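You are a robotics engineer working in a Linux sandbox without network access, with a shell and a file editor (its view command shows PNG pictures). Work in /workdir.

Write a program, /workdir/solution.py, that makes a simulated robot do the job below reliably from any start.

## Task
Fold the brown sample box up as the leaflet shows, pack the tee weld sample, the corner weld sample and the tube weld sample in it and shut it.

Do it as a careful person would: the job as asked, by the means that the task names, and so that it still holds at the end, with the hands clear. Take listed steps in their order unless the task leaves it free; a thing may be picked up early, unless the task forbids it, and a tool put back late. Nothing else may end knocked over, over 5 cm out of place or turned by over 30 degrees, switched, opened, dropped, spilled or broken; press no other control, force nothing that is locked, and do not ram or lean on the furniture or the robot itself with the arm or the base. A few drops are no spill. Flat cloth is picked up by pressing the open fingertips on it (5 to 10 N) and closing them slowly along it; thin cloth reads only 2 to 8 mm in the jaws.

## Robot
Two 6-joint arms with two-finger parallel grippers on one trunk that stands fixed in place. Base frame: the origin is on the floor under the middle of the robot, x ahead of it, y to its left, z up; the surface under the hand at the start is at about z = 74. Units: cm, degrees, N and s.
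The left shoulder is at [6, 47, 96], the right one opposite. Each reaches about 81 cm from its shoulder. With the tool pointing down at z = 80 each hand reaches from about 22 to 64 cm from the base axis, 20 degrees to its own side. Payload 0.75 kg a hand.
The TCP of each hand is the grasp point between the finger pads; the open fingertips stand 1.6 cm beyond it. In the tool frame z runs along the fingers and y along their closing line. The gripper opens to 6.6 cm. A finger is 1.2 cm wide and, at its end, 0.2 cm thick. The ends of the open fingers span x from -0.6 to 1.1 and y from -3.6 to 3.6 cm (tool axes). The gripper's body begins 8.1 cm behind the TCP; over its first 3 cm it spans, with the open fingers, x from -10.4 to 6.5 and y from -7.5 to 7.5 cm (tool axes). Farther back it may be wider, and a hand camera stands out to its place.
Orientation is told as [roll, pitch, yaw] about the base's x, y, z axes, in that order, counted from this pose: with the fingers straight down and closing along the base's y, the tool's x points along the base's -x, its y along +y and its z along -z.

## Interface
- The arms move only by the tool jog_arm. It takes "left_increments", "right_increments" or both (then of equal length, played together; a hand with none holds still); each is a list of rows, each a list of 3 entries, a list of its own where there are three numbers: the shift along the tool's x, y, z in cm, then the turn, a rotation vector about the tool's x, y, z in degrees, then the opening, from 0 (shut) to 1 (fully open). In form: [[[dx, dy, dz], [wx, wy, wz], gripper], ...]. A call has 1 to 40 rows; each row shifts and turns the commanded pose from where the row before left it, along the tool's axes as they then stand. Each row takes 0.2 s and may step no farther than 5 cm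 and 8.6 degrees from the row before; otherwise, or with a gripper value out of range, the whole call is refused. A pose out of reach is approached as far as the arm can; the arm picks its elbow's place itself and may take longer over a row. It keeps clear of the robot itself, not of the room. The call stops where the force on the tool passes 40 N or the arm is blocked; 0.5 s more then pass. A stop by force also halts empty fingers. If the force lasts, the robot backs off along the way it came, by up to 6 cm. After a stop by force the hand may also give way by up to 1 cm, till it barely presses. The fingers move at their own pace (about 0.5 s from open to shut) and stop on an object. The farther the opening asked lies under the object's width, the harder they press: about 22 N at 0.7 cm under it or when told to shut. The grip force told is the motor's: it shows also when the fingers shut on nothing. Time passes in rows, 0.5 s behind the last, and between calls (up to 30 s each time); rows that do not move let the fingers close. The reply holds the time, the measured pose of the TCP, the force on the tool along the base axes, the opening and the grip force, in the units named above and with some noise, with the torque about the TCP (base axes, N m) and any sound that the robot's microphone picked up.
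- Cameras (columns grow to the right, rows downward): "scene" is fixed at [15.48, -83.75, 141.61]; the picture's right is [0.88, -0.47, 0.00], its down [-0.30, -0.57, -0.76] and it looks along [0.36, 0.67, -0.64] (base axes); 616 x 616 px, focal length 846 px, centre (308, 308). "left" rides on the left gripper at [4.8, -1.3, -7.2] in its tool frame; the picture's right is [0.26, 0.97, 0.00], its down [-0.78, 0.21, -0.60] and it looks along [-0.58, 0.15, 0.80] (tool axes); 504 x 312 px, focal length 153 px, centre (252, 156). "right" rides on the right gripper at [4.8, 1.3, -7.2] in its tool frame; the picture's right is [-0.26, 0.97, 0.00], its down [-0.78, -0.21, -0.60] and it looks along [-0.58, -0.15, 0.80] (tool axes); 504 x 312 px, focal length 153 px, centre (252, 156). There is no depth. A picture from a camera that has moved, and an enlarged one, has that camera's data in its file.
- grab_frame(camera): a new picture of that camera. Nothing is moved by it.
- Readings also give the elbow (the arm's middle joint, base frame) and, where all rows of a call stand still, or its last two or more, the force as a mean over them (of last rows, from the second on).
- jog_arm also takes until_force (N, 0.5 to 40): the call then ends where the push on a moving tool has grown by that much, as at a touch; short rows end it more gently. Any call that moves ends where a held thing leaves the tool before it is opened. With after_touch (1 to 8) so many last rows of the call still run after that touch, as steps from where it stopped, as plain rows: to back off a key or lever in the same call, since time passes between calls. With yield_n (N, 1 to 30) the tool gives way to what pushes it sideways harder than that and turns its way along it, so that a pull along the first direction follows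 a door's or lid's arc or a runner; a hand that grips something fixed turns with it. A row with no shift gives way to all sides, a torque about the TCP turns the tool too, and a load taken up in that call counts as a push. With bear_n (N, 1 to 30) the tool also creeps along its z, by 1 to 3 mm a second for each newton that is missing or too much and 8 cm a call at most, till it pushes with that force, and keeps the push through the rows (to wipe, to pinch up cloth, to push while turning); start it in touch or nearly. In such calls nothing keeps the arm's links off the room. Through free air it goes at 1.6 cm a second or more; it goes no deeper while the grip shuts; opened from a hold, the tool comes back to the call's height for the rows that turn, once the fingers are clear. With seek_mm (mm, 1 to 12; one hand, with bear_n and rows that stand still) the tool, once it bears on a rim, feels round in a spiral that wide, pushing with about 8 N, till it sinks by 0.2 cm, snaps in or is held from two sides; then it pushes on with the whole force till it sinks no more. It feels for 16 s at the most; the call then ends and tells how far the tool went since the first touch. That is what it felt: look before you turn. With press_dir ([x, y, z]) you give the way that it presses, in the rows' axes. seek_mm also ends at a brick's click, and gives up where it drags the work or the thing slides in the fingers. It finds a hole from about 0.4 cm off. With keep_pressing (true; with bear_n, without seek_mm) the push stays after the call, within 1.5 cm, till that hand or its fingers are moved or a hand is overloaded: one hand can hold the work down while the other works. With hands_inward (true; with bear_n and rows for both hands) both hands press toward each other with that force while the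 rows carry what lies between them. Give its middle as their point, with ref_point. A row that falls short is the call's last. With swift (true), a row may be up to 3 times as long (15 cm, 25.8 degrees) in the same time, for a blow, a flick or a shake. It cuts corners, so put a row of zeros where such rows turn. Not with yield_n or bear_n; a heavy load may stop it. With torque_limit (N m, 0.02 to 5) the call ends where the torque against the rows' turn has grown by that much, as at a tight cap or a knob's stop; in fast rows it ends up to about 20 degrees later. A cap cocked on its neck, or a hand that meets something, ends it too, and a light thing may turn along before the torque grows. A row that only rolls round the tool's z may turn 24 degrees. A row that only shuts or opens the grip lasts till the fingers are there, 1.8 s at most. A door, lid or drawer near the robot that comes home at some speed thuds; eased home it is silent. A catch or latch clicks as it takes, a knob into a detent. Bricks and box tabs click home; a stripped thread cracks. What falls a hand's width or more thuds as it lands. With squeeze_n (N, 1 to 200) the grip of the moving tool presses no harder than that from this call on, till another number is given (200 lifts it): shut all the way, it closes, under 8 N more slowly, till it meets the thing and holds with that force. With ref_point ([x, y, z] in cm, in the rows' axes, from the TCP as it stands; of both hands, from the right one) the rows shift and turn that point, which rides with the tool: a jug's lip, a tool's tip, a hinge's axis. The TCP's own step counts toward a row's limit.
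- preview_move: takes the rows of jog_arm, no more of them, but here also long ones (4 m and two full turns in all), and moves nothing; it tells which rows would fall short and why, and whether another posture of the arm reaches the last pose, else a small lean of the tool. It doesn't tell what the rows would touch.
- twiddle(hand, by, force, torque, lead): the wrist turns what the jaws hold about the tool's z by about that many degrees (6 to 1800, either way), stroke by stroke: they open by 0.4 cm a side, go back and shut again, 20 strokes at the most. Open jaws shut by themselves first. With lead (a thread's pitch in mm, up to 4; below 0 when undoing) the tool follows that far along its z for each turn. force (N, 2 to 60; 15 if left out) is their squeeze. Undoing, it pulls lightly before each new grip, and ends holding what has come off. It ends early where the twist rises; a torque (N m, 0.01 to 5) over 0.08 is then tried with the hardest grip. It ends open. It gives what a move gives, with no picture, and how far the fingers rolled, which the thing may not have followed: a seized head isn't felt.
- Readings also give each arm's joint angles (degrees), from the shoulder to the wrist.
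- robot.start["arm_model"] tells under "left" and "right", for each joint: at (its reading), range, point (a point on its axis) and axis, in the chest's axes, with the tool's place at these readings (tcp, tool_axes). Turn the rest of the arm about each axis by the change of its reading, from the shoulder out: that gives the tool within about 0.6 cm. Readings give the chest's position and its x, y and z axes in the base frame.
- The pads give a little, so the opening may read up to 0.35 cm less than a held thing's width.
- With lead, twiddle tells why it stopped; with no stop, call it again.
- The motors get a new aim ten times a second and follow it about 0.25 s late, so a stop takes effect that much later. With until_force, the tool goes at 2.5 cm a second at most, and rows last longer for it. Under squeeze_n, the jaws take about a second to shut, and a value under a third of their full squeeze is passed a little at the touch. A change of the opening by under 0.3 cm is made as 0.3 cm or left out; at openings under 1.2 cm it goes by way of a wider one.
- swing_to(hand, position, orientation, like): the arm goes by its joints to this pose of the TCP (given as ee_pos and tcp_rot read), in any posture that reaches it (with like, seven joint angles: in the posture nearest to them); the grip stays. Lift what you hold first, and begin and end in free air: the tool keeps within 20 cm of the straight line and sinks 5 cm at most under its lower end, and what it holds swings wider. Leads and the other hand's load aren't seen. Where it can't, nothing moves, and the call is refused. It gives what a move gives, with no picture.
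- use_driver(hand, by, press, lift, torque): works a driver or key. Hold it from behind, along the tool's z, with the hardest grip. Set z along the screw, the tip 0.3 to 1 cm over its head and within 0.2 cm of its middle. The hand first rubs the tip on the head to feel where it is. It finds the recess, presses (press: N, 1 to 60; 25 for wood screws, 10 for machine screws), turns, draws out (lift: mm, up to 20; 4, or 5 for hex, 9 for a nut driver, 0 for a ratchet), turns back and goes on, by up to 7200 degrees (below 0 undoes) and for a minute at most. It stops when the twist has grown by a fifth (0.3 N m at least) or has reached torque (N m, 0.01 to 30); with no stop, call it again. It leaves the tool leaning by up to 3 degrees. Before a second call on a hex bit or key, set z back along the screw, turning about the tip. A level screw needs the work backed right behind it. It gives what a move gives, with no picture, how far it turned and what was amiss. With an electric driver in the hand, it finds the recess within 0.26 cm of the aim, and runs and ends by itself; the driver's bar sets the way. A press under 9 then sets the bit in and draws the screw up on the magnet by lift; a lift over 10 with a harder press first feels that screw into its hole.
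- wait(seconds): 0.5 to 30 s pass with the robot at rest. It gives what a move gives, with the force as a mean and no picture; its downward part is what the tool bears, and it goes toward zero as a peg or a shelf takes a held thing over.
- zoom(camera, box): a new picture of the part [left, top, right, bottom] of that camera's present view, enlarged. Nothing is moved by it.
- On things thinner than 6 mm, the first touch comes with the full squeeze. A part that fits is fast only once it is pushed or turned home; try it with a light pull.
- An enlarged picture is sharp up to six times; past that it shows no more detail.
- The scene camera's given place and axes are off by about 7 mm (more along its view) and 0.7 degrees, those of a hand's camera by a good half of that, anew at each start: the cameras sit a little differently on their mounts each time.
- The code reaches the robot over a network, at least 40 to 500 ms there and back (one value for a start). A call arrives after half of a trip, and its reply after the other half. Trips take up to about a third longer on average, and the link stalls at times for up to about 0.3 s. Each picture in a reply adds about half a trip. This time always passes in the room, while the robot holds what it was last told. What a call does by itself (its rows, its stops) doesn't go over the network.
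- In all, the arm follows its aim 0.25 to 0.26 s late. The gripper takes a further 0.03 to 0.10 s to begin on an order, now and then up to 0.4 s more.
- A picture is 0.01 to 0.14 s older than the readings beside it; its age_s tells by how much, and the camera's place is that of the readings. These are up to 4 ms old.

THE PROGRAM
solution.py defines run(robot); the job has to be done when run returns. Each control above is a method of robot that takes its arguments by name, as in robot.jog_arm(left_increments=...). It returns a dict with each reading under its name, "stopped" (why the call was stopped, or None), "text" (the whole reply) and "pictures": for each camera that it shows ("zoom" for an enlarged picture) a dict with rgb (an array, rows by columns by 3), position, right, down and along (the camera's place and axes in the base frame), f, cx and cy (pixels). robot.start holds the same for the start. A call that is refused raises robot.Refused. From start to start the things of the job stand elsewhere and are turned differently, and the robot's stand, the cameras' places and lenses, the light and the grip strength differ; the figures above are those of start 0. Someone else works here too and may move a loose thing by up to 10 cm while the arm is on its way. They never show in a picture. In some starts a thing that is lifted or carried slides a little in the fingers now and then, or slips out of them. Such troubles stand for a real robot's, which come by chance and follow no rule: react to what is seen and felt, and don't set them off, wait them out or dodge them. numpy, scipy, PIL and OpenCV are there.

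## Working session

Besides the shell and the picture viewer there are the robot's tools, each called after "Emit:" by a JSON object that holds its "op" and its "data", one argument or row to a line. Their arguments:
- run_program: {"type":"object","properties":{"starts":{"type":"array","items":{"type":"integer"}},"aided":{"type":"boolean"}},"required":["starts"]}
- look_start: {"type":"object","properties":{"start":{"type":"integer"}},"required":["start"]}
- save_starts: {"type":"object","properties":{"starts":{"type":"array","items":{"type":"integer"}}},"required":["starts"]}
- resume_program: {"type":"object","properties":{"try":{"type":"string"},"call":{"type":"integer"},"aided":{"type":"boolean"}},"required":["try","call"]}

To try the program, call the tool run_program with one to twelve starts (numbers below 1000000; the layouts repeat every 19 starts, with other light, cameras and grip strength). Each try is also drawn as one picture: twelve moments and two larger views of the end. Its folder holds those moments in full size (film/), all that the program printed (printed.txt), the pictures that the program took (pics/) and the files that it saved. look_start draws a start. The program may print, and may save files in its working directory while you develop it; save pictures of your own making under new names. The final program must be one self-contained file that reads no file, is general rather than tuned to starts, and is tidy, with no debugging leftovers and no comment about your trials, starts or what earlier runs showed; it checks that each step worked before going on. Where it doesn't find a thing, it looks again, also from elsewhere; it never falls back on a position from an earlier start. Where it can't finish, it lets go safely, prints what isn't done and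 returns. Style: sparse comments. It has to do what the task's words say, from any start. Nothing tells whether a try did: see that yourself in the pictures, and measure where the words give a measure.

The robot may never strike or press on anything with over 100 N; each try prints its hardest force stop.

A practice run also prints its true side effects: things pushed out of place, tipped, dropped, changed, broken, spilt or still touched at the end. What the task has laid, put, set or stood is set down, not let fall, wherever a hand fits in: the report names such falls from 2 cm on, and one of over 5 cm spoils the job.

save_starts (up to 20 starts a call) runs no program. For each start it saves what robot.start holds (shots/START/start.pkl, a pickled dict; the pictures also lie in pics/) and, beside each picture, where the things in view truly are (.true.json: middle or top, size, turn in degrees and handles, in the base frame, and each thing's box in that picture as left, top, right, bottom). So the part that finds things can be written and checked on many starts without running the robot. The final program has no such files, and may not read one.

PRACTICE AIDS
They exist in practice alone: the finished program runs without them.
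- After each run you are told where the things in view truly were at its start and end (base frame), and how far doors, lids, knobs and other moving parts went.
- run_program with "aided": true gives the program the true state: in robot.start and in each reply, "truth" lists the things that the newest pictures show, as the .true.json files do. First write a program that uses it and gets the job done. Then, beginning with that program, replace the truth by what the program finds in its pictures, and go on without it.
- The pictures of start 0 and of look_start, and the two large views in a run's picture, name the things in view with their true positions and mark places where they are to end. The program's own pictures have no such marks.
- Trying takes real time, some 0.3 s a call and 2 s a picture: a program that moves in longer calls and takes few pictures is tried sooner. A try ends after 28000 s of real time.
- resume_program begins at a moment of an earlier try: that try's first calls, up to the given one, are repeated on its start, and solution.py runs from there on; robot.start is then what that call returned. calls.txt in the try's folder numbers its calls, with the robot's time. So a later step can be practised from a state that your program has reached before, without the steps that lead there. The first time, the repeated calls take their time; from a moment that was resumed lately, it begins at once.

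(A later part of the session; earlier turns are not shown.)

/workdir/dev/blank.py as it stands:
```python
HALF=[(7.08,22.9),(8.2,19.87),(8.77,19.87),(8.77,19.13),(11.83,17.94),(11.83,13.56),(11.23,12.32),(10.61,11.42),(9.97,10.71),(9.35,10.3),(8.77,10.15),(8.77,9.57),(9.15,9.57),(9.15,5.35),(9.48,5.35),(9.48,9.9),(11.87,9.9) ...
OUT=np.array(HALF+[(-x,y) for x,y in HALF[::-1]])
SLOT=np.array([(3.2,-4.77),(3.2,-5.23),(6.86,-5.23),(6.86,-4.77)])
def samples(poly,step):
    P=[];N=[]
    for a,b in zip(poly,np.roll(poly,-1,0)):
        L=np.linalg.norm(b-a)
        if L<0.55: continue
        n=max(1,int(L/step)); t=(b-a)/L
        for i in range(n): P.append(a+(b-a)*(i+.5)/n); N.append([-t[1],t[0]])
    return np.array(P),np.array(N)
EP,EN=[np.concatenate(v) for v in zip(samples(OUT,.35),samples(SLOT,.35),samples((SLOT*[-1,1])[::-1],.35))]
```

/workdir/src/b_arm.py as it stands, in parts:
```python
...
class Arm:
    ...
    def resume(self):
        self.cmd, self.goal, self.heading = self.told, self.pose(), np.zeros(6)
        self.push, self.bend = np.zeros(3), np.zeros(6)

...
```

View /tmp/m.png

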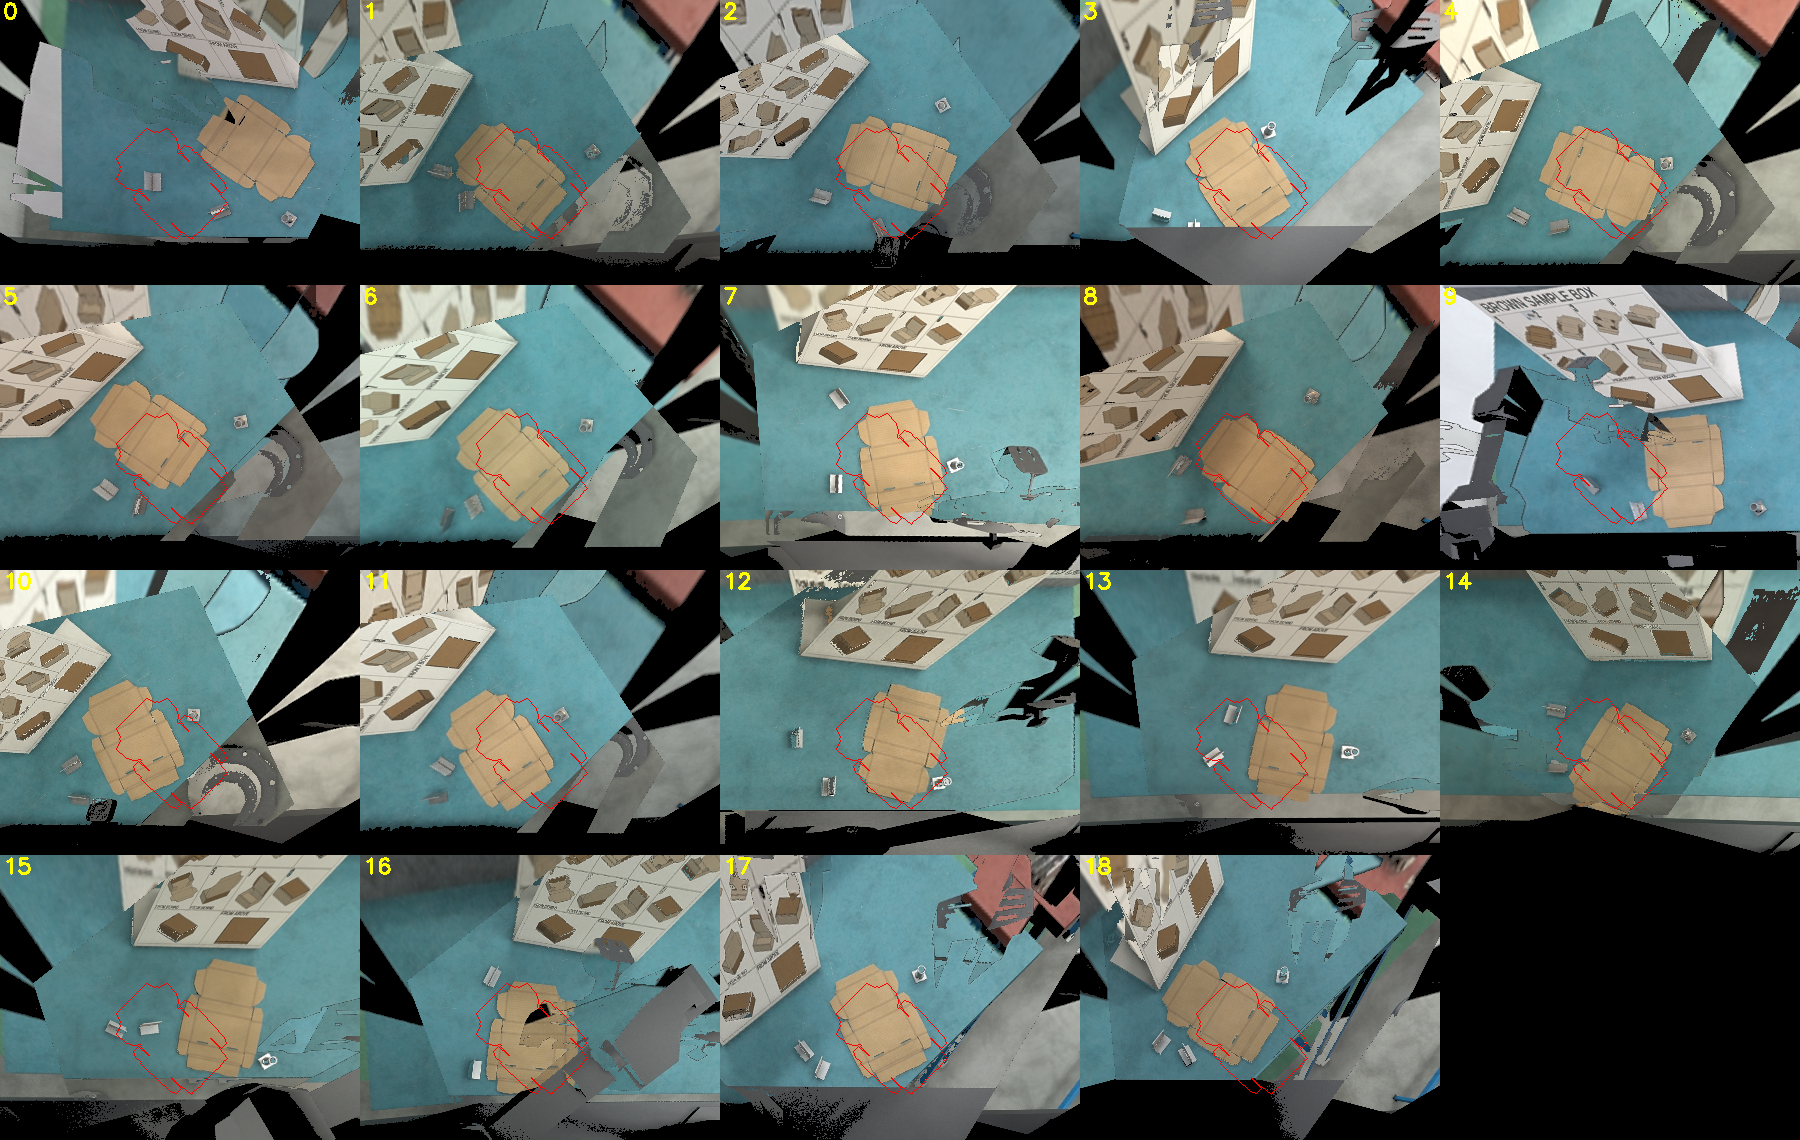

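```bash
cd /workdir
cat dev/pnp.py dev/t4.py dev/t6.py dev/e5.py
```

```text
exec(open('/workdir/dev/blank.py').read())
from scipy.optimize import least_squares
from scipy.ndimage import map_coordinates,distance_transform_edt
_m=np.zeros((1400,1200),np.uint8); cv2.fillPoly(_m,[np.round((OUT+[30,30])*20).astype(np.int32)],1)
for s in (1,-1): cv2.fillPoly(_m,[np.round((SLOT*[s,1]+[30,30])*20).astype(np.int32)],0)
SDF=(distance_transform_edt(1-_m)-distance_transform_edt(_m))/20
def masks(rgb):
    f=cv2.GaussianBlur(rgb.astype(np.float32),(0,0),0.7); r,g,b=f[...,0],f[...,1],f[...,2]; s=f.sum(-1)+1
    return ((r-b)/s>0.08)&(r>g)&(r>60),((g-r)/s>0.07)&((b-r)/s>0.06)&(s>120)
def moved(c,x):
    R=rv(x[3:6]); d=dict(c); d['position']=c['position']+x[:3]
    for k in ('right','down','along'): d[k]=R@c[k]
    return d
def rays(c,uv): return c['along']+np.outer((uv[:,0]-c['cx'])/c['f'],c['right'])+np.outer((uv[:,1]-c['cy'])/c['f'],c['down'])
def fitcam(c,o,B,x0=None):
    card,tab=masks(c['rgb']); k=np.ones((3,3),np.uint8)
    e=card&~cv2.erode(card.astype(np.uint8),k).astype(bool)&cv2.dilate(tab.astype(np.uint8),k,iterations=2).astype(bool)
    uv=np.argwhere(e)[:,::-1]+.5
    def r1(x):
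        d=moved(c,x); v=rays(d,uv); t=(74.3-d['position'][2])/np.minimum(v[:,2],-0.05); P=(d['position']+v*t[:,None]-o)@B
        return np.r_[map_coordinates(SDF,[(P[:,1]+30)*20,(P[:,0]+30)*20],order=1,mode='nearest')*c['f']/t*np.clip(-v[:,2]/np.linalg.norm(v,axis=1),.2,1),x[:3]*3,x[3:]*.5]
    x=np.zeros(6) if x0 is None else x0
    for sc in (10,3,1): x=least_squares(r1,x,loss='cauchy',f_scale=sc,diff_step=None,x_scale=[1,1,1,3,3,3]).x
    ch=c['rgb'][...,0].astype(np.float32)-0.3*c['rgb'][...,2]
    P=o+np.c_[EP,np.full(len(EP),.3)]@B.T; N=np.c_[EN,np.zeros(len(EP))]@B.T; Tn=np.cross(N,[0,0,1])
    H,W=ch.shape; ss=np.arange(-3,3.01,.25)
    for it in range(2):
        d=moved(c,x); u=proj(d,P); t=proj(d,P+Tn*.01)-u; t/=np.linalg.norm(t,axis=1)[:,None]; n=t[:,::-1]*[1,-1]; n*=np.sign(((proj(d,P+N*.01)-u)*n).sum(1))[:,None]
        ok=((P-d['position'])@d['along']>1)&(u[:,0]>6)&(u[:,1]>6)&(u[:,0]<W-6)&(u[:,1]<H-6)
        g=u[:,None]+n[:,None]*ss[None,:,None]-.5; v=map_coordinates(ch,[g[...,1],g[...,0]],order=1,mode='nearest')
        gr=v[:,:-4]-v[:,4:]; i=np.clip(gr.argmax(1),2,gr.shape[1]-3); ar=np.arange(len(i)); w=np.stack([np.maximum(gr[ar,i+j]-.5*gr[ar,i],0) for j in range(-2,3)],1)
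        off=ss[i+2]+.25*(w@np.arange(-2,3))/(w.sum(1)+1e-6)
        ins=map_coordinates(card.astype(np.uint8),[g[:,2,1],g[:,2,0]],order=0)>0
        ok&=ins&(gr[ar,i]>12)
        m=(u+n*off[:,None])[ok]
        s=least_squares(lambda x:((proj(moved(c,x),P[ok])-m)*n[ok]).sum(1),x,loss='cauchy',f_scale=.3); x=s.x
    cov=np.linalg.inv(s.jac.T@s.jac+1e-9*np.eye(6))*.3**2
    return x,ok.sum(),np.median(np.abs(s.fun)),np.sqrt(np.diag(cov))
PC={'left side':(-11.1,0),'right side':(11.1,0),'back wall':(0,7.62),'front wall':(0,-7.61),'inner wall':(0,-12.16),'wall top':(0,-9.9),'lid':(0,14.73),'box':(0,0),'left back ear':(-11.1,7.55),'right back ear':(11.1,7.55),'left front ear':(-11.1,-7.74),'right front ear':(11.1,-7.74),'left lid wing':(-10.09,15),'right lid wing':(10.09,15),'lid flap':(0,21.39)}
def truepose(T):
    a=np.array([complex(*PC[k]) for k in PC if k in T]); b=np.array([complex(*T[k]['centre'][:2]) for k in PC if k in T])
    w=np.angle(((b-b.mean())*np.conj(a-a.mean())).sum()); o=b.mean()-a.mean()*np.exp(1j*w)
    return np.array([o.real,o.imag,74.]),rv([0,0,np.degrees(w)])
exec(open('/workdir/dev/base.py').read())
from scipy.optimize import least_squares
D=pickle.load(open('/tmp/err.pkl','rb'))
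def grav(h,q):
    p,R,ax,pt=fk(h,q,True); w=pt[3]; e=pt[2]
    ms=[(0.8,SH[h]+(e-SH[h])*.7,2),(0.73,(e+w)/2,3),(0.75,w+R[:,2]*8.5,5),(0.12,w+R[:,2]*9-R[:,0]*7,6)]
    ms=[(0.8,SH[h]+(e-SH[h])*.7,2),(0.73,(e+w)/2,3),(0.75,w+R[:,2]*8.5-R[:,0]*0.8,6)]
    return np.array([sum(np.cross((c-pt[j])/100,[0,0,-9.81*m])@ax[j] for m,c,n in ms if j<n) for j in range(6)])
for st in D:
  for h in ('left','right'):
    E=[e for e in D[st] if e['h']==h and e['dp'][2]<2]
    for e in E: e['g']=grav(h,e['q'])
    for mode in (0,1):
        def res(x,w=1):
            out=[]
            for e in E:
                dq=x[:6]+(x[12:18]*e['g']+x[18:24]*np.tanh(e['g']/[1,.1,.1,.03,.03,.01]))*mode
                p,R=fk(h,e['q']+np.radians(dq)); p=p+R@x[6:9]; R=R@rv(x[9:12])
                out.append(np.r_[(p-e['p']-e['dp'])/.1,vr(R@(rv(e['dR'])@e['R']).T)/.25])
            return np.r_[np.ravel(out),x[:6]/3,x[6:9]/.3,x[9:12]/.4,x[12:]/2]
        s=least_squares(res,np.zeros(24),loss='soft_l1'); r=s.fun[:6*len(E)].reshape(-1,6)*np.array([.1]*3+[.25]*3)
        print(st,h,mode,'off',s.x[:6],'mount',s.x[6:12],*(['flex',s.x[13:18],'play',s.x[19:]] if mode else []),'rms',np.sqrt((r**2).mean(0)))
print(np.array([e['g'] for e in E]))
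exec(open('/workdir/dev/base.py').read())
from scipy.optimize import least_squares
from scipy.ndimage import map_coordinates
M={(7,'left'):[-0.21,0.74,0.59,0.72,-0.25,0.01],(7,'right'):[-0.59,-0.69,0.71,0.26,-0.37,0],(16,'left'):[-0.12,-0.02,0.28,0.03,-0.35,0.05],(16,'right'):[-0.48,-0.02,0.6,0,-0.06,0.04]}
obs=[];ims=[]
for (st,h),m in M.items():
    L=[e for e in pickle.load(open(f'runs/008_start{st}/cal.pkl','rb'))['log'] if e['pic'] is not None and e['h']==h]
    cp=[];cR=[]
    for e in L:
        c=e['pic']; p,R=np.array(e['r'][h+'_ee_pos']),rpy(e['r'][h+'_tcp_rot']); cp.append(R.T@(c['position']-p)); cR.append(R.T@np.stack([c['right'],c['down'],c['along']],1))
    cR=Rot.from_matrix(cR).mean().as_matrix(); print(h,np.mean(cp,0).round(3).tolist(),np.std(cp,0),cR.round(4).tolist())
    Rm=rv(m[3:]); A=Rm@cR; cam=dict(position=m[:3]+Rm@np.mean(cp,0),right=A[:,0],down=A[:,1],along=A[:,2],f=153.4,cx=252,cy=156)
    im=np.mean([e['pic']['rgb'][...,1] for e in L if e['r'][h+'_finger_gap']>6],0).astype(np.float32)
    big=cv2.resize(im[90:190,160:350],None,fx=5,fy=5,interpolation=cv2.INTER_CUBIC); big=np.dstack([np.clip(big*1.6,0,255).astype(np.uint8)]*3)
    for y in (-3.3,3.3):
        u=proj(cam,[[0.95,y,1.55],[0.0,y,1.55],[2.,y*1.45,-2.5],[-1.5,y,-2.5]])
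        lines=[]
        for a,b,t0,t1,oth in ((u[0],u[2],.05,.4,u[1]),(u[0],u[1],.25,.75,u[2]),(u[1],u[3],.1,.8,u[0])):
            for it in range(3):
                t=unit(b-a); n=t[::-1]*[1,-1]; n*=-np.sign((oth-a)@n); P=a+np.outer(np.linspace(t0,t1,15),b-a); ss=np.arange(-6,6.01,.1)
                g=P[:,None]+ss[None,:,None]*n-.5; v=map_coordinates(im,[g[...,1],g[...,0]],order=3); gr=v[:,10:]-v[:,:-10]
                Q=P+np.outer(ss[gr.argmax(1)+5],n); mu=Q.mean(0); d=np.linalg.svd(Q-mu)[2][0]; a,b=mu+d*((a-mu)@d),mu+d*((b-mu)@d)
            lines.append(np.cross([*a,1],[*b,1]))
            for q in Q: cv2.circle(big,tuple(((q-[160,90])*5).astype(int).tolist()),1,(0,255,0),-1)
        cs=[np.cross(lines[0],lines[1]),np.cross(lines[1],lines[2])]; cs=[c[:2]/c[2] for c in cs]
        obs.append((cam,np.sign(y),cs,lines))
        for q in cs: cv2.circle(big,tuple(((q-[160,90])*5).astype(int).tolist()),2,(255,0,0),-1)
    ims.append(big)
def res(x): return np.ravel([proj(c,[[x[0],s*x[1],x[2]],[x[3],s*x[1],x[4]]])-cs for c,s,cs,_ in obs])
s=least_squares(res,[1,3.3,1.6,0,1.6]); print(s.x,s.fun.reshape(-1,4))
def res2(x):
    o=[]
    for c,s,cs,l in obs:
        for P,k in (([x[0],s*x[1],-1.],0),([x[2],s*x[3],-1.],2)): o.append(np.r_[proj(c,P),1]@l[k]/np.hypot(*l[k][:2]))
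    return o
s=least_squares(res2,[2,4,-1,3.3]); print(s.x,s.fun)
Image.fromarray(np.vstack([np.hstack(ims[:2]),np.hstack(ims[2:])])).resize((1330,700)).save('/tmp/m.png')
def run(robot):
    g=Rig(robot); rng=np.random.default_rng(int(robot.start['left_ee_pos'][0]*10)); LOG=[]
    def rec(): LOG.append(dict(cmd=dict(g.cmd),r={k:v for k,v in g.r.items() if k not in('truth','pictures','text')}))
    g.r=robot.swing_to(hand='left',position=[30,22,98],orientation=[0,0,0]); g.cmd['left']=(np.array([30.,22,98]),R0); print(g.r['text'])
    qs={h:joints(g.r,h) for h in SH}
    for n in range(12):
        T={}
        for h in SH:
            s=1 if h=='left' else -1
            while True:
                Q=rv([-s*rng.uniform(0,42),rng.uniform(-35,15),0])@rv([0,0,rng.uniform(-70,70)])@R0
                P=np.array([rng.uniform(28,44),s*rng.uniform(9,24),rng.uniform(83,92)])
                q2=ik(h,P,Q,qs[h])
                if q2 is None or q2[1]>1.1 or abs(q2[4])<0.4 or abs(q2[3])>2.8 or abs(q2[5])>2.8 or q2[2]<0.3: continue
                qs[h]=q2; T[h]=(P,Q); break
        g.go(**T,step=2); rec()
        for k in range(10):
            g.go(**{h:fk(h,qs[h]+np.radians(rng.normal(size=6)*[1.5,1.5,2,3,3,3])) for h in SH},n=(3,8)[k%2]); rec()
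    pickle.dump(LOG,open('cal.pkl','wb'))
```

```bash
cd /workdir && ls -la . src dev runs | head -100
```

```text
.:
total 56
drwxr-xr-x  9 agent agent  4096 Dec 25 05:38 .
drwxr-xr-x 22 root  root   4096 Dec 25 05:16 ..
drwxr-xr-x  2 agent agent  4096 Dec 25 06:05 __pycache__
drwxr-xr-x  2 agent agent  4096 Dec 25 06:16 dev
drwxr-xr-x  2 agent agent  4096 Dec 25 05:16 pics
drwxr-xr-x 24 agent agent  4096 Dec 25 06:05 runs
drwxr-xr-x 21 agent agent  4096 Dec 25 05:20 shots
-rw-r--r--  1 agent agent 15138 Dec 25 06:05 solution.py
drwxr-xr-x  2 agent agent  4096 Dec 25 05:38 src
drwxr-xr-x  3 agent agent  4096 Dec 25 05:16 start0

dev:
total 152
drwxr-xr-x 2 agent agent 4096 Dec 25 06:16 .
drwxr-xr-x 9 agent agent 4096 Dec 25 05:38 ..
-rw-r--r-- 1 agent agent 1349 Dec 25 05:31 base.py
-rw-r--r-- 1 agent agent  999 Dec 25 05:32 blank.py
-rw-r--r-- 1 agent agent 3968 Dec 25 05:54 dbg.py
-rw-r--r-- 1 agent agent 1402 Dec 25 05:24 e1.py
-rw-r--r-- 1 agent agent 1140 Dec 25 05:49 e10.py
-rw-r--r-- 1 agent agent 1971 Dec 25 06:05 e11.py
-rw-r--r-- 1 agent agent  578 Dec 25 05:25 e2.py
-rw-r--r-- 1 agent agent 1405 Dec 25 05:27 e3.py
-rw-r--r-- 1 agent agent 1309 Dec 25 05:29 e4.py
-rw-r--r-- 1 agent agent 1126 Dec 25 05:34 e5.py
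-rw-r--r-- 1 agent agent  652 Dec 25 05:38 e6.py
-rw-r--r-- 1 agent agent 1239 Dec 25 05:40 e7.py
-rw-r--r-- 1 agent agent  984 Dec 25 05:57 e8.py
-rw-r--r-- 1 agent agent  825 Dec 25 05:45 e9.py
-rw-r--r-- 1 agent agent  863 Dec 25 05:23 geom.py
-rw-r--r-- 1 agent agent 1782 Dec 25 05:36 kin.py
-rwxr-xr-x 1 agent agent  293 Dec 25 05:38 last.sh
-rw-r--r-- 1 agent agent  360 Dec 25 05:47 lib.py
-rw-r--r-- 1 agent agent 3601 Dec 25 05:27 lib0.py
-rwxr-xr-x 1 agent agent  119 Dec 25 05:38 mk.sh
-rw-r--r-- 1 agent agent  614 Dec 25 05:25 mont.py
-rw-r--r-- 1 agent agent 1973 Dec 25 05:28 outl.py
-rw-r--r-- 1 agent agent 3431 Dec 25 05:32 pnp.py
-rw-r--r-- 1 agent agent 1220 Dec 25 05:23 rect.py
-rw-r--r-- 1 agent agent  454 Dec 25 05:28 t1.py
-rw-r--r-- 1 agent agent  841 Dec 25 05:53 t10.py
-rw-r--r-- 1 agent agent  737 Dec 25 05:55 t11.py
-rw-r--r-- 1 agent agent 1077 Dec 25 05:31 t2.py
-rw-r--r-- 1 agent agent  881 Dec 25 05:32 t3.py
-rw-r--r-- 1 agent agent 1349 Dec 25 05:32 t4.py
-rw-r--r-- 1 agent agent  631 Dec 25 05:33 t5.py
-rw-r--r-- 1 agent agent 2745 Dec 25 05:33 t6.py
-rw-r--r-- 1 agent agent  504 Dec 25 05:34 t7.py
-rw-r--r-- 1 agent agent 1116 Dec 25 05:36 t8.py
-rw-r--r-- 1 agent agent 1168 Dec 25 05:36 t9.py
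-rw-r--r-- 1 agent agent 1020 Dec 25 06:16 top.py

runs:
total 96
drwxr-xr-x 24 agent agent 4096 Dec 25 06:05 .
drwxr-xr-x  9 agent agent 4096 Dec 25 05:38 ..
drwxr-xr-x  4 agent agent 4096 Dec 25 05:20 002_start1
drwxr-xr-x  4 agent agent 4096 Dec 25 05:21 003_start14
drwxr-xr-x  4 agent agent 4096 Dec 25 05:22 004_start10
drwxr-xr-x  4 agent agent 4096 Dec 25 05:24 005_start7
drwxr-xr-x  4 agent agent 4096 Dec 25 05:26 006_start7
drwxr-xr-x  4 agent agent 4096 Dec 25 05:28 007_start7
drwxr-xr-x  4 agent agent 4096 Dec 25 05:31 008_start16
drwxr-xr-x  4 agent agent 4096 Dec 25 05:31 008_start7
drwxr-xr-x  4 agent agent 4096 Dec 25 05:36 009_start16
drwxr-xr-x  4 agent agent 4096 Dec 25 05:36 009_start7
drwxr-xr-x  4 agent agent 4096 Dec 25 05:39 010_start16
drwxr-xr-x  4 agent agent 4096 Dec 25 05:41 011_start16
drwxr-xr-x  4 agent agent 4096 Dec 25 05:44 012_start16
drwxr-xr-x  4 agent agent 4096 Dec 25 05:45 013_start16
drwxr-xr-x  4 agent agent 4096 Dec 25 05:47 014_start16
drwxr-xr-x  4 agent agent 4096 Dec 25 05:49 015_start16
drwxr-xr-x  4 agent agent 4096 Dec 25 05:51 016_start16
drwxr-xr-x  4 agent agent 4096 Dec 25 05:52 017_start16
drwxr-xr-x  4 agent agent 4096 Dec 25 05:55 018_start16
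drwxr-xr-x  4 agent agent 4096 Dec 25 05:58 019_start16
drwxr-xr-x  4 agent agent 4096 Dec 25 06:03 020_start16
drwxr-xr-x  4 agent agent 4096 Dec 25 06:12 021_start16

src:
total 20
drwxr-xr-x 2 agent agent 4096 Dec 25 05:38 .
drwxr-xr-x 9 agent agent 4096 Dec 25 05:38 ..
-rw-r--r-- 1 agent agent 1129 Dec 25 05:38 a_math.py
-rw-r--r-- 1 agent agent 8070 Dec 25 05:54 b_arm.py
```

```bash
cd /workdir && cat src/a_math.py src/b_arm.py dev/dbg.py dev/mk.sh dev/last.sh dev/lib.py dev/blank.py
```

```text
import numpy as np
import cv2
from scipy.ndimage import distance_transform_edt, map_coordinates
from scipy.optimize import least_squares
from scipy.spatial.transform import Rotation

HANDS = ('left', 'right')
UP = np.array([0., 0., 1.])


def vec(*a):
    return np.array(a, float)


def unit(v):
    v = np.asarray(v, float)
    return v / np.linalg.norm(v)


def sin(deg):
    return np.sin(np.radians(deg))


def cos(deg):
    return np.cos(np.radians(deg))


def turn(deg):
    return cv2.Rodrigues(np.radians(np.asarray(deg, float)))[0]


def turn_of(R):
    return np.degrees(Rotation.from_matrix(R).as_rotvec())


def wrap(deg):
    return (deg + 180) % 360 - 180


def rx(deg):
    c, s = cos(deg), sin(deg)
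    return np.array([[1, 0, 0], [0, c, -s], [0, s, c]])


def ry(deg):
    c, s = cos(deg), sin(deg)
    return np.array([[c, 0, s], [0, 1, 0], [-s, 0, c]])


def rz(deg):
    c, s = cos(deg), sin(deg)
    return np.array([[c, -s, 0], [s, c, 0], [0, 0, 1]])


def axes(z, y):
    z = unit(z)
    y = unit(y - z * np.dot(y, z))
    return np.stack([np.cross(y, z), y, z], 1)


class Trouble(Exception):
    pass


# ---------------------------------------------------------------- arms

DOWN = np.diag([-1., 1., -1.])
UPPER, UPPER_BEND, FORE, WRIST = 30.59, 11.23, 30.0, 19.98
TIP = vec(0.45, 0, 1.61)
SPAN = 6.6
FRICTION = vec(0.26, 0.63, 0.45, 0.15, 0.14, 0.26)
STIFFNESS = vec(43, 265, 227, 10, 37, 10.4)
LIMITS = np.array([[-170, 170], [-100, 67], [5, 174], [-170, 170], [-101, 122], [-170, 170]])


class Arm:
    """Kinematics and state of one arm. Poses are those of the middle of the fingertips."""

    def __init__(self, name, reading):
        self.name = name
        self.side = 1 if name == 'left' else -1
        self.shoulder = np.add(reading['chest position'], reading['arm_model'][name]['point'][1])
        self.offset = np.zeros(6)
        self.sag = np.zeros(6)
        self.heading = np.zeros(6)
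        self.read(reading)
        self.cmd = self.told
        self.grip = min(1., self.gap / SPAN)
        self.goal = self.pose()
        self.push = np.zeros(3)
        self.bend = np.zeros(6)

    def read(self, r):
        a, s = r[self.name + '_joint angles'], -self.side
        rough = vec(s * a[0], a[1], a[3], s * a[4], a[5], s * a[6])
        R = Rotation.from_euler('xyz', r[self.name + '_tcp_rot'], degrees=True).as_matrix() @ DOWN
        self.told = (vec(*r[self.name + '_ee_pos']), R)
        fine = self.ik(self.told[0] + R @ TIP, R, rough)
        self.q = fine if fine is not None and np.abs(fine - rough).max() < 0.4 else rough
        self.gap = r[self.name + '_finger_gap']
        self.force = vec(*r[self.name + '_wrist_force'])

    def chain(self, q):
        A = rz(q[0])
        elbow = self.shoulder + A @ ry(q[1] + UPPER_BEND)[:, 2] * UPPER
        F = A @ ry(q[1] + q[2] - 90)
        return elbow, elbow + F[:, 0] * FORE, F @ rx(q[3]) @ ry(q[4]) @ rx(q[5]) @ ry(90)

    def fk(self, q):
        _, wrist, R = self.chain(q)
        return wrist + R @ (TIP + [0, 0, WRIST]), R

    def ik(self, p, R, near):
        d = p - R @ (TIP + [0, 0, WRIST]) - self.shoulder
        r, far = np.hypot(d[0], d[1]), np.linalg.norm(d)
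        if not 8 < far < UPPER + FORE - 0.1:
            return None
        waist = np.degrees(np.arctan2(d[1], d[0]))
        upper = np.degrees(np.arctan2(r, d[2]) - np.arccos((UPPER**2 + far**2 - FORE**2) / (2 * UPPER * far)))
        bend = 180 - np.degrees(np.arccos((UPPER**2 + FORE**2 - far**2) / (2 * UPPER * FORE)))
        M = (rz(waist) @ ry(upper + bend - 90)).T @ R @ ry(-90)
        options = []
        for s in (1, -1):
            w = np.degrees([np.arctan2(s * M[1, 0], -s * M[2, 0]), s * np.arccos(np.clip(M[0, 0], -1, 1)),
                            np.arctan2(s * M[0, 1], s * M[0, 2])])
            options.append(np.r_[waist, upper - UPPER_BEND, bend + UPPER_BEND, near[3:] + wrap(w - near[3:])])
        return min(options, key=lambda q: np.abs(q - near).sum())

    def pose(self):
        return self.fk(self.q + self.offset)

    def give(self, q, push):
        """How far the joints yield when the fingertips push with this force."""
        p = self.fk(q)[0]
        J = np.array([self.fk(q + 0.01 * e)[0] - p for e in np.eye(6)]) / np.radians(0.01) / 100
        return np.degrees(J @ push / STIFFNESS)

    def rows(self, path):
        """Rows that lead through the poses, with joint friction and sag made up for."""
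        q, out = self.q, []
        for p, R, grip, push in path:
            want = self.ik(p, R, q + self.offset)
            if want is None:
                raise Trouble('the %s hand cannot reach %s' % (self.name, np.round(p)))
            bend = self.give(want, push) if push.any() else np.zeros(6)
            want = want - self.offset
            self.heading = np.clip(self.heading + (want - q + bend - self.bend) / 0.06, -1, 1)
            q, self.bend, self.push = want, bend, push
            P, Q = self.fk(q + bend + self.sag + FRICTION * self.heading)
            P = P - Q @ TIP
            out.append([(self.cmd[1].T @ (P - self.cmd[0])).tolist(), turn_of(self.cmd[1].T @ Q).tolist(), float(grip)])
            self.cmd, self.goal, self.grip = (P, Q), (p, R), grip
        return out

    def resume(self):
        self.cmd, self.goal, self.heading = self.told, self.pose(), np.zeros(6)
        self.push, self.bend = np.zeros(3), np.zeros(6)

    def lag(self):
        q = self.ik(self.cmd[0] + self.cmd[1] @ TIP, self.cmd[1], self.q)
        return np.zeros(6) if q is None else q - self.q

    def learn_sag(self, before):
        moved = (np.abs(self.q - before) > 1.0) & (np.abs(self.heading) > 0.99)
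        self.sag += 0.4 * moved * np.clip(self.lag() - FRICTION * self.heading - self.sag, -1.5, 1.5)


class Rig:
    def __init__(self, robot):
        self.robot = robot
        self.arms = {h: Arm(h, robot.start) for h in HANDS}
        self.reply = robot.start

    def __getitem__(self, hand):
        return self.arms[hand]

    def take(self, reply):
        self.reply = reply
        for arm in self.arms.values():
            arm.read(reply)

    def move(self, ways, step=1.5, spin=6., free=False, rest=0, **options):
        """Moves the hands together through their waypoints (p, R, opening, push); None keeps a value."""
        last = {h: (*self[h].goal, self[h].grip, self[h].push) for h in ways}
        paths = {h: [] for h in ways}
        for k in range(max(map(len, ways.values()))):
            ends, n = {}, 1
            for h, way in ways.items():
                point = tuple(way[k]) if k < len(way) else ()
                ends[h] = [old if new is None else new for old, new in zip(last[h], (point + (None,) * 4))]
                n = max(n, int(np.ceil(max(np.linalg.norm(ends[h][0] - last[h][0]) / step,
                                           np.linalg.norm(turn_of(last[h][1].T @ ends[h][1])) / spin,
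                                           np.linalg.norm(ends[h][3] - last[h][3]) / 3))))
            for h, (P, Q, G, F) in ends.items():
                p, R, g, f = last[h]
                w = turn_of(R.T @ Q)
                paths[h] += [(p + (P - p) * t, R @ turn(w * t), g + (G - g) * t, f + (F - f) * t)
                             for t in np.arange(1, n + 1) / n]
                last[h] = (P, Q, G, F)
        return self.play({h: path + path[-1:] * rest for h, path in paths.items()}, free, **options)

    def play(self, paths, free=False, **options):
        for i in range(0, max(map(len, paths.values())), 40):
            before = {h: self[h].q for h in paths}
            rows = {h + '_increments': self[h].rows(path[i:i + 40]) for h, path in paths.items()}
            self.take(self.robot.jog_arm(**rows, **options))
            if self.reply['stopped']:
                note('stopped:', self.reply['stopped'])
                for h in paths:
                    self[h].resume()
                return False
            if free:
                for h in paths:
                    self[h].learn_sag(before[h])
        return True

    def swing(self, hand, p, R):
        arm = self[hand]
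        q = arm.ik(p, R, arm.q + arm.offset)
        if q is None:
            raise Trouble('the %s hand cannot reach %s' % (hand, np.round(p)))
        P, Q = arm.fk(q - arm.offset)
        P, s = P - Q @ TIP, -arm.side
        rpy = Rotation.from_matrix(Q @ DOWN.T).as_euler('xyz', degrees=True)
        self.take(self.robot.swing_to(hand=hand, position=P.tolist(), orientation=rpy.tolist(),
                                      like=[s * q[0], q[1], 0., q[2], s * q[3], q[4], s * q[5]]))
        arm.resume()
        if not self.reply['stopped']:
            arm.cmd, arm.goal = (P, Q), (p, R)

    def settle(self, hands, within=0.12):
        for _ in range(3):
            off = [h for h in hands if np.linalg.norm(self[h].pose()[0] - self[h].goal[0]) > within]
            if not off:
                break
            for h in off:
                arm = self[h]
                miss = arm.ik(*arm.goal, arm.q + arm.offset) - arm.offset - arm.q
                arm.sag += 0.5 * np.clip(miss, -0.6, 0.6) * (miss * arm.heading > 0)
            self.move({h: [()] for h in off})


import pickle, json, time
np.set_printoptions(precision=2,suppress=True,linewidth=200)
_log=open('log.txt','w')
def note(*a):
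    _log.write(' '.join(str(round(float(x),2)) if isinstance(x,(float,np.floating)) else str(x) for x in a)+'\n'); _log.flush()
def proj(c,P):
    d=np.asarray(P,float)-c['position']; z=d@c['along']
    return np.stack([c['cx']+c['f']*(d@c['right'])/z, c['cy']+c['f']*(d@c['down'])/z],-1)
def tparse(r):
    t=r.get('truth',[]); t=t['things'] if isinstance(t,dict) else t
    return {x['name'].replace('brown sample box ','').replace('brown sample box','box'):x for x in t}
SHORT={'left side':'ls','right side':'rs','left front ear':'lfe','right front ear':'rfe','left back ear':'lbe','right back ear':'rbe','front wall':'fw','wall top':'wt','inner wall':'iw','back wall':'bw','lid':'lid','left lid wing':'lw','right lid wing':'rw','lid flap':'fl'}
def angs(T): return ' '.join(f"{s}={T[k]['now']:.0f}" for k,s in SHORT.items() if k in T and abs(T[k]['now'])>.5)+(f" box={T['box']['centre']} yaw {T['box']['yaw']} tilt {T['box']['tilt']}" if 'box' in T else '')
PC={'left side':(-11.1,0),'right side':(11.1,0),'back wall':(0,7.62),'front wall':(0,-7.61),'inner wall':(0,-12.16),'wall top':(0,-9.9),'lid':(0,14.73),'box':(0,0),'left back ear':(-11.1,7.55),'right back ear':(11.1,7.55),'left front ear':(-11.1,-7.74),'right front ear':(11.1,-7.74),'left lid wing':(-10.09,15),'right lid wing':(10.09,15),'lid flap':(0,21.39)}
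PV={'left side':(-9.15,0),'right side':(9.15,0),'back wall':(0,5.65),'front wall':(0,-5.65)}
def truepose(T):
    A=[(PV[k],T[k]['pivot']) for k in PV if k in T]+[(PC[k],T[k]['centre']) for k in PC if k in T and T[k]['centre'][2]<74.25]
    a=np.array([complex(*x[0]) for x in A]); b=np.array([complex(*x[1][:2]) for x in A])
    w=np.angle(((b-b.mean())*np.conj(a-a.mean())).sum()) if len(A)>1 else np.radians(T['box']['yaw']); o=b.mean()-a.mean()*np.exp(1j*w)
    return np.array([o.real,o.imag,74.]),rz(np.degrees(w))
_scene={}
def snap(robot,P,half,tag=''):
    c=_scene['c']; u,v=proj(c,P); s=half*c['f']/((np.array(P)-c['position'])@c['along'])
    s=min(s,307); u=np.clip(u,s,616-s); v=np.clip(v,s,616-s)
    T=tparse(robot.zoom(camera='scene',box=[int(u-s),int(v-s),int(u+s),int(v+s)])); note('SNAP',tag,angs(T)); return T
OFF={7:{'left':[-1.43,-1.06,1.67,1.71,-3.06,0.91],'right':[1.79,-0.22,0.21,-3.48,-1.58,-0.9]},16:{'left':[-0.66,0.14,0.06,2.34,0.14,4.99],'right':[0.21,-0.79,1.05,1.17,-2.34,3.71]}}
class X:
    lags=False
    def __init__(s,robot,st):
        s.robot=robot; s.rig=Rig(robot); _scene['c']=robot.start['pictures']['scene']
        for h in HANDS: s.rig[h].offset=vec(*OFF[st][h]); s.rig[h].goal=s.rig[h].pose()
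        s.o,s.B=truepose(tparse(robot.start))
    def W(s,*p): return s.o+s.B@vec(*p)
    def tip(s,h): return s.B.T@(s.rig[h].pose()[0]-s.o)
    def go(s,L=None,R=None,**kw):
        ways={}
        for h,w in (('left',L),('right',R)):
            if w is not None:
                w=w if isinstance(w,list) else [w]
                ways[h]=[(None if p[0] is None else s.W(*p[0]),None if len(p)<2 or p[1] is None else s.B@p[1],None if len(p)<3 else p[2],None if len(p)<4 or p[3] is None else s.B@vec(*p[3])) for p in w]
        ok=s.rig.move(ways,**kw)
        note('  ',*[f"{h[0]} {s.tip(h)} want {s.B.T@(s.rig[h].goal[0]-s.o)} F {s.B.T@s.rig[h].force} g {s.rig[h].gap}"+(f" lag {s.rig[h].lag()-s.rig[h].sag}" if s.lags else '') for h in ways])
        return ok
    def snap(s,p=(0,0,2),half=16,tag='',upd=False):
        T=snap(s.robot,s.W(*p),half,tag)
        if upd and 'box' in T: s.o,s.B=truepose(T)
        return T
def lean(a,b=0,yaw=0):
    "box frame; tool z tipped by a towards +X, by b towards +Y; yaw 0: closing along X, small camera towards -Y"
    return rx(b)@ry(-a)@rz(yaw)@axes(vec(0,0,-1),vec(-1,0,0))
def fing(p,Q,s,gap=6.6):
    "tip-middle position that puts the inner corner of finger s (sign of tool y) at p"
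    return tuple(vec(*p)-Q[:,1]*s*gap/2)
#!/bin/sh
cd /workdir; cat src/a_math.py src/b_arm.py dev/dbg.py "$@" > solution.py; python3 -m py_compile solution.py
#!/bin/sh
# last.sh cols width [glob] : show log of newest run and montage its pictures
cd /workdir; d=$(ls -dt runs/* | head -1); echo $d; cat $d/log.txt | cut -c1-220; tail -5 $d/printed.txt; python3 dev/mont.py $1 $2 $(ls $d/pics/*.png | grep -v /000_ | grep -E "${3:-.}" | tail -${4:-30})
import sys,os,glob,pickle,json
def note(*a): print(*a)
for _f in sorted(glob.glob('/workdir/src/*.py')): exec(compile(open(_f).read(),_f,'exec'))
np.set_printoptions(precision=2,suppress=True,linewidth=200)
def start(n): return pickle.load(open(f'/workdir/shots/{n}/start.pkl','rb'))
def newest(): return max(glob.glob('/workdir/runs/*'),key=os.path.getmtime)
HALF=[(7.08,22.9),(8.2,19.87),(8.77,19.87),(8.77,19.13),(11.83,17.94),(11.83,13.56),(11.23,12.32),(10.61,11.42),(9.97,10.71),(9.35,10.3),(8.77,10.15),(8.77,9.57),(9.15,9.57),(9.15,5.35),(9.48,5.35),(9.48,9.9),(11.87,9.9),(12.85,7.95),(12.85,5.35),(13.05,5.35),(13.05,-5.33),(12.85,-5.33),(12.85,-8.28),(11.82,-10.27),(9.47,-10.27),(9.47,-5.35),(9.15,-5.35),(9.15,-5.65),(9.27,-6.18),(9.27,-9.56),(8.85,-9.56),(8.56,-13.81),(6.75,-13.81),(6.57,-14.11),(3.46,-14.11),(3.29,-13.81)]
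OUT=np.array(HALF+[(-x,y) for x,y in HALF[::-1]])
SLOT=np.array([(3.2,-4.77),(3.2,-5.23),(6.86,-5.23),(6.86,-4.77)])
def samples(poly,step):
    P=[];N=[]
    for a,b in zip(poly,np.roll(poly,-1,0)):
        L=np.linalg.norm(b-a)
        if L<0.55: continue
        n=max(1,int(L/step)); t=(b-a)/L
        for i in range(n): P.append(a+(b-a)*(i+.5)/n); N.append([-t[1],t[0]])
    return np.array(P),np.array(N)
EP,EN=[np.concatenate(v) for v in zip(samples(OUT,.35),samples(SLOT,.35),samples((SLOT*[-1,1])[::-1],.35))]
```

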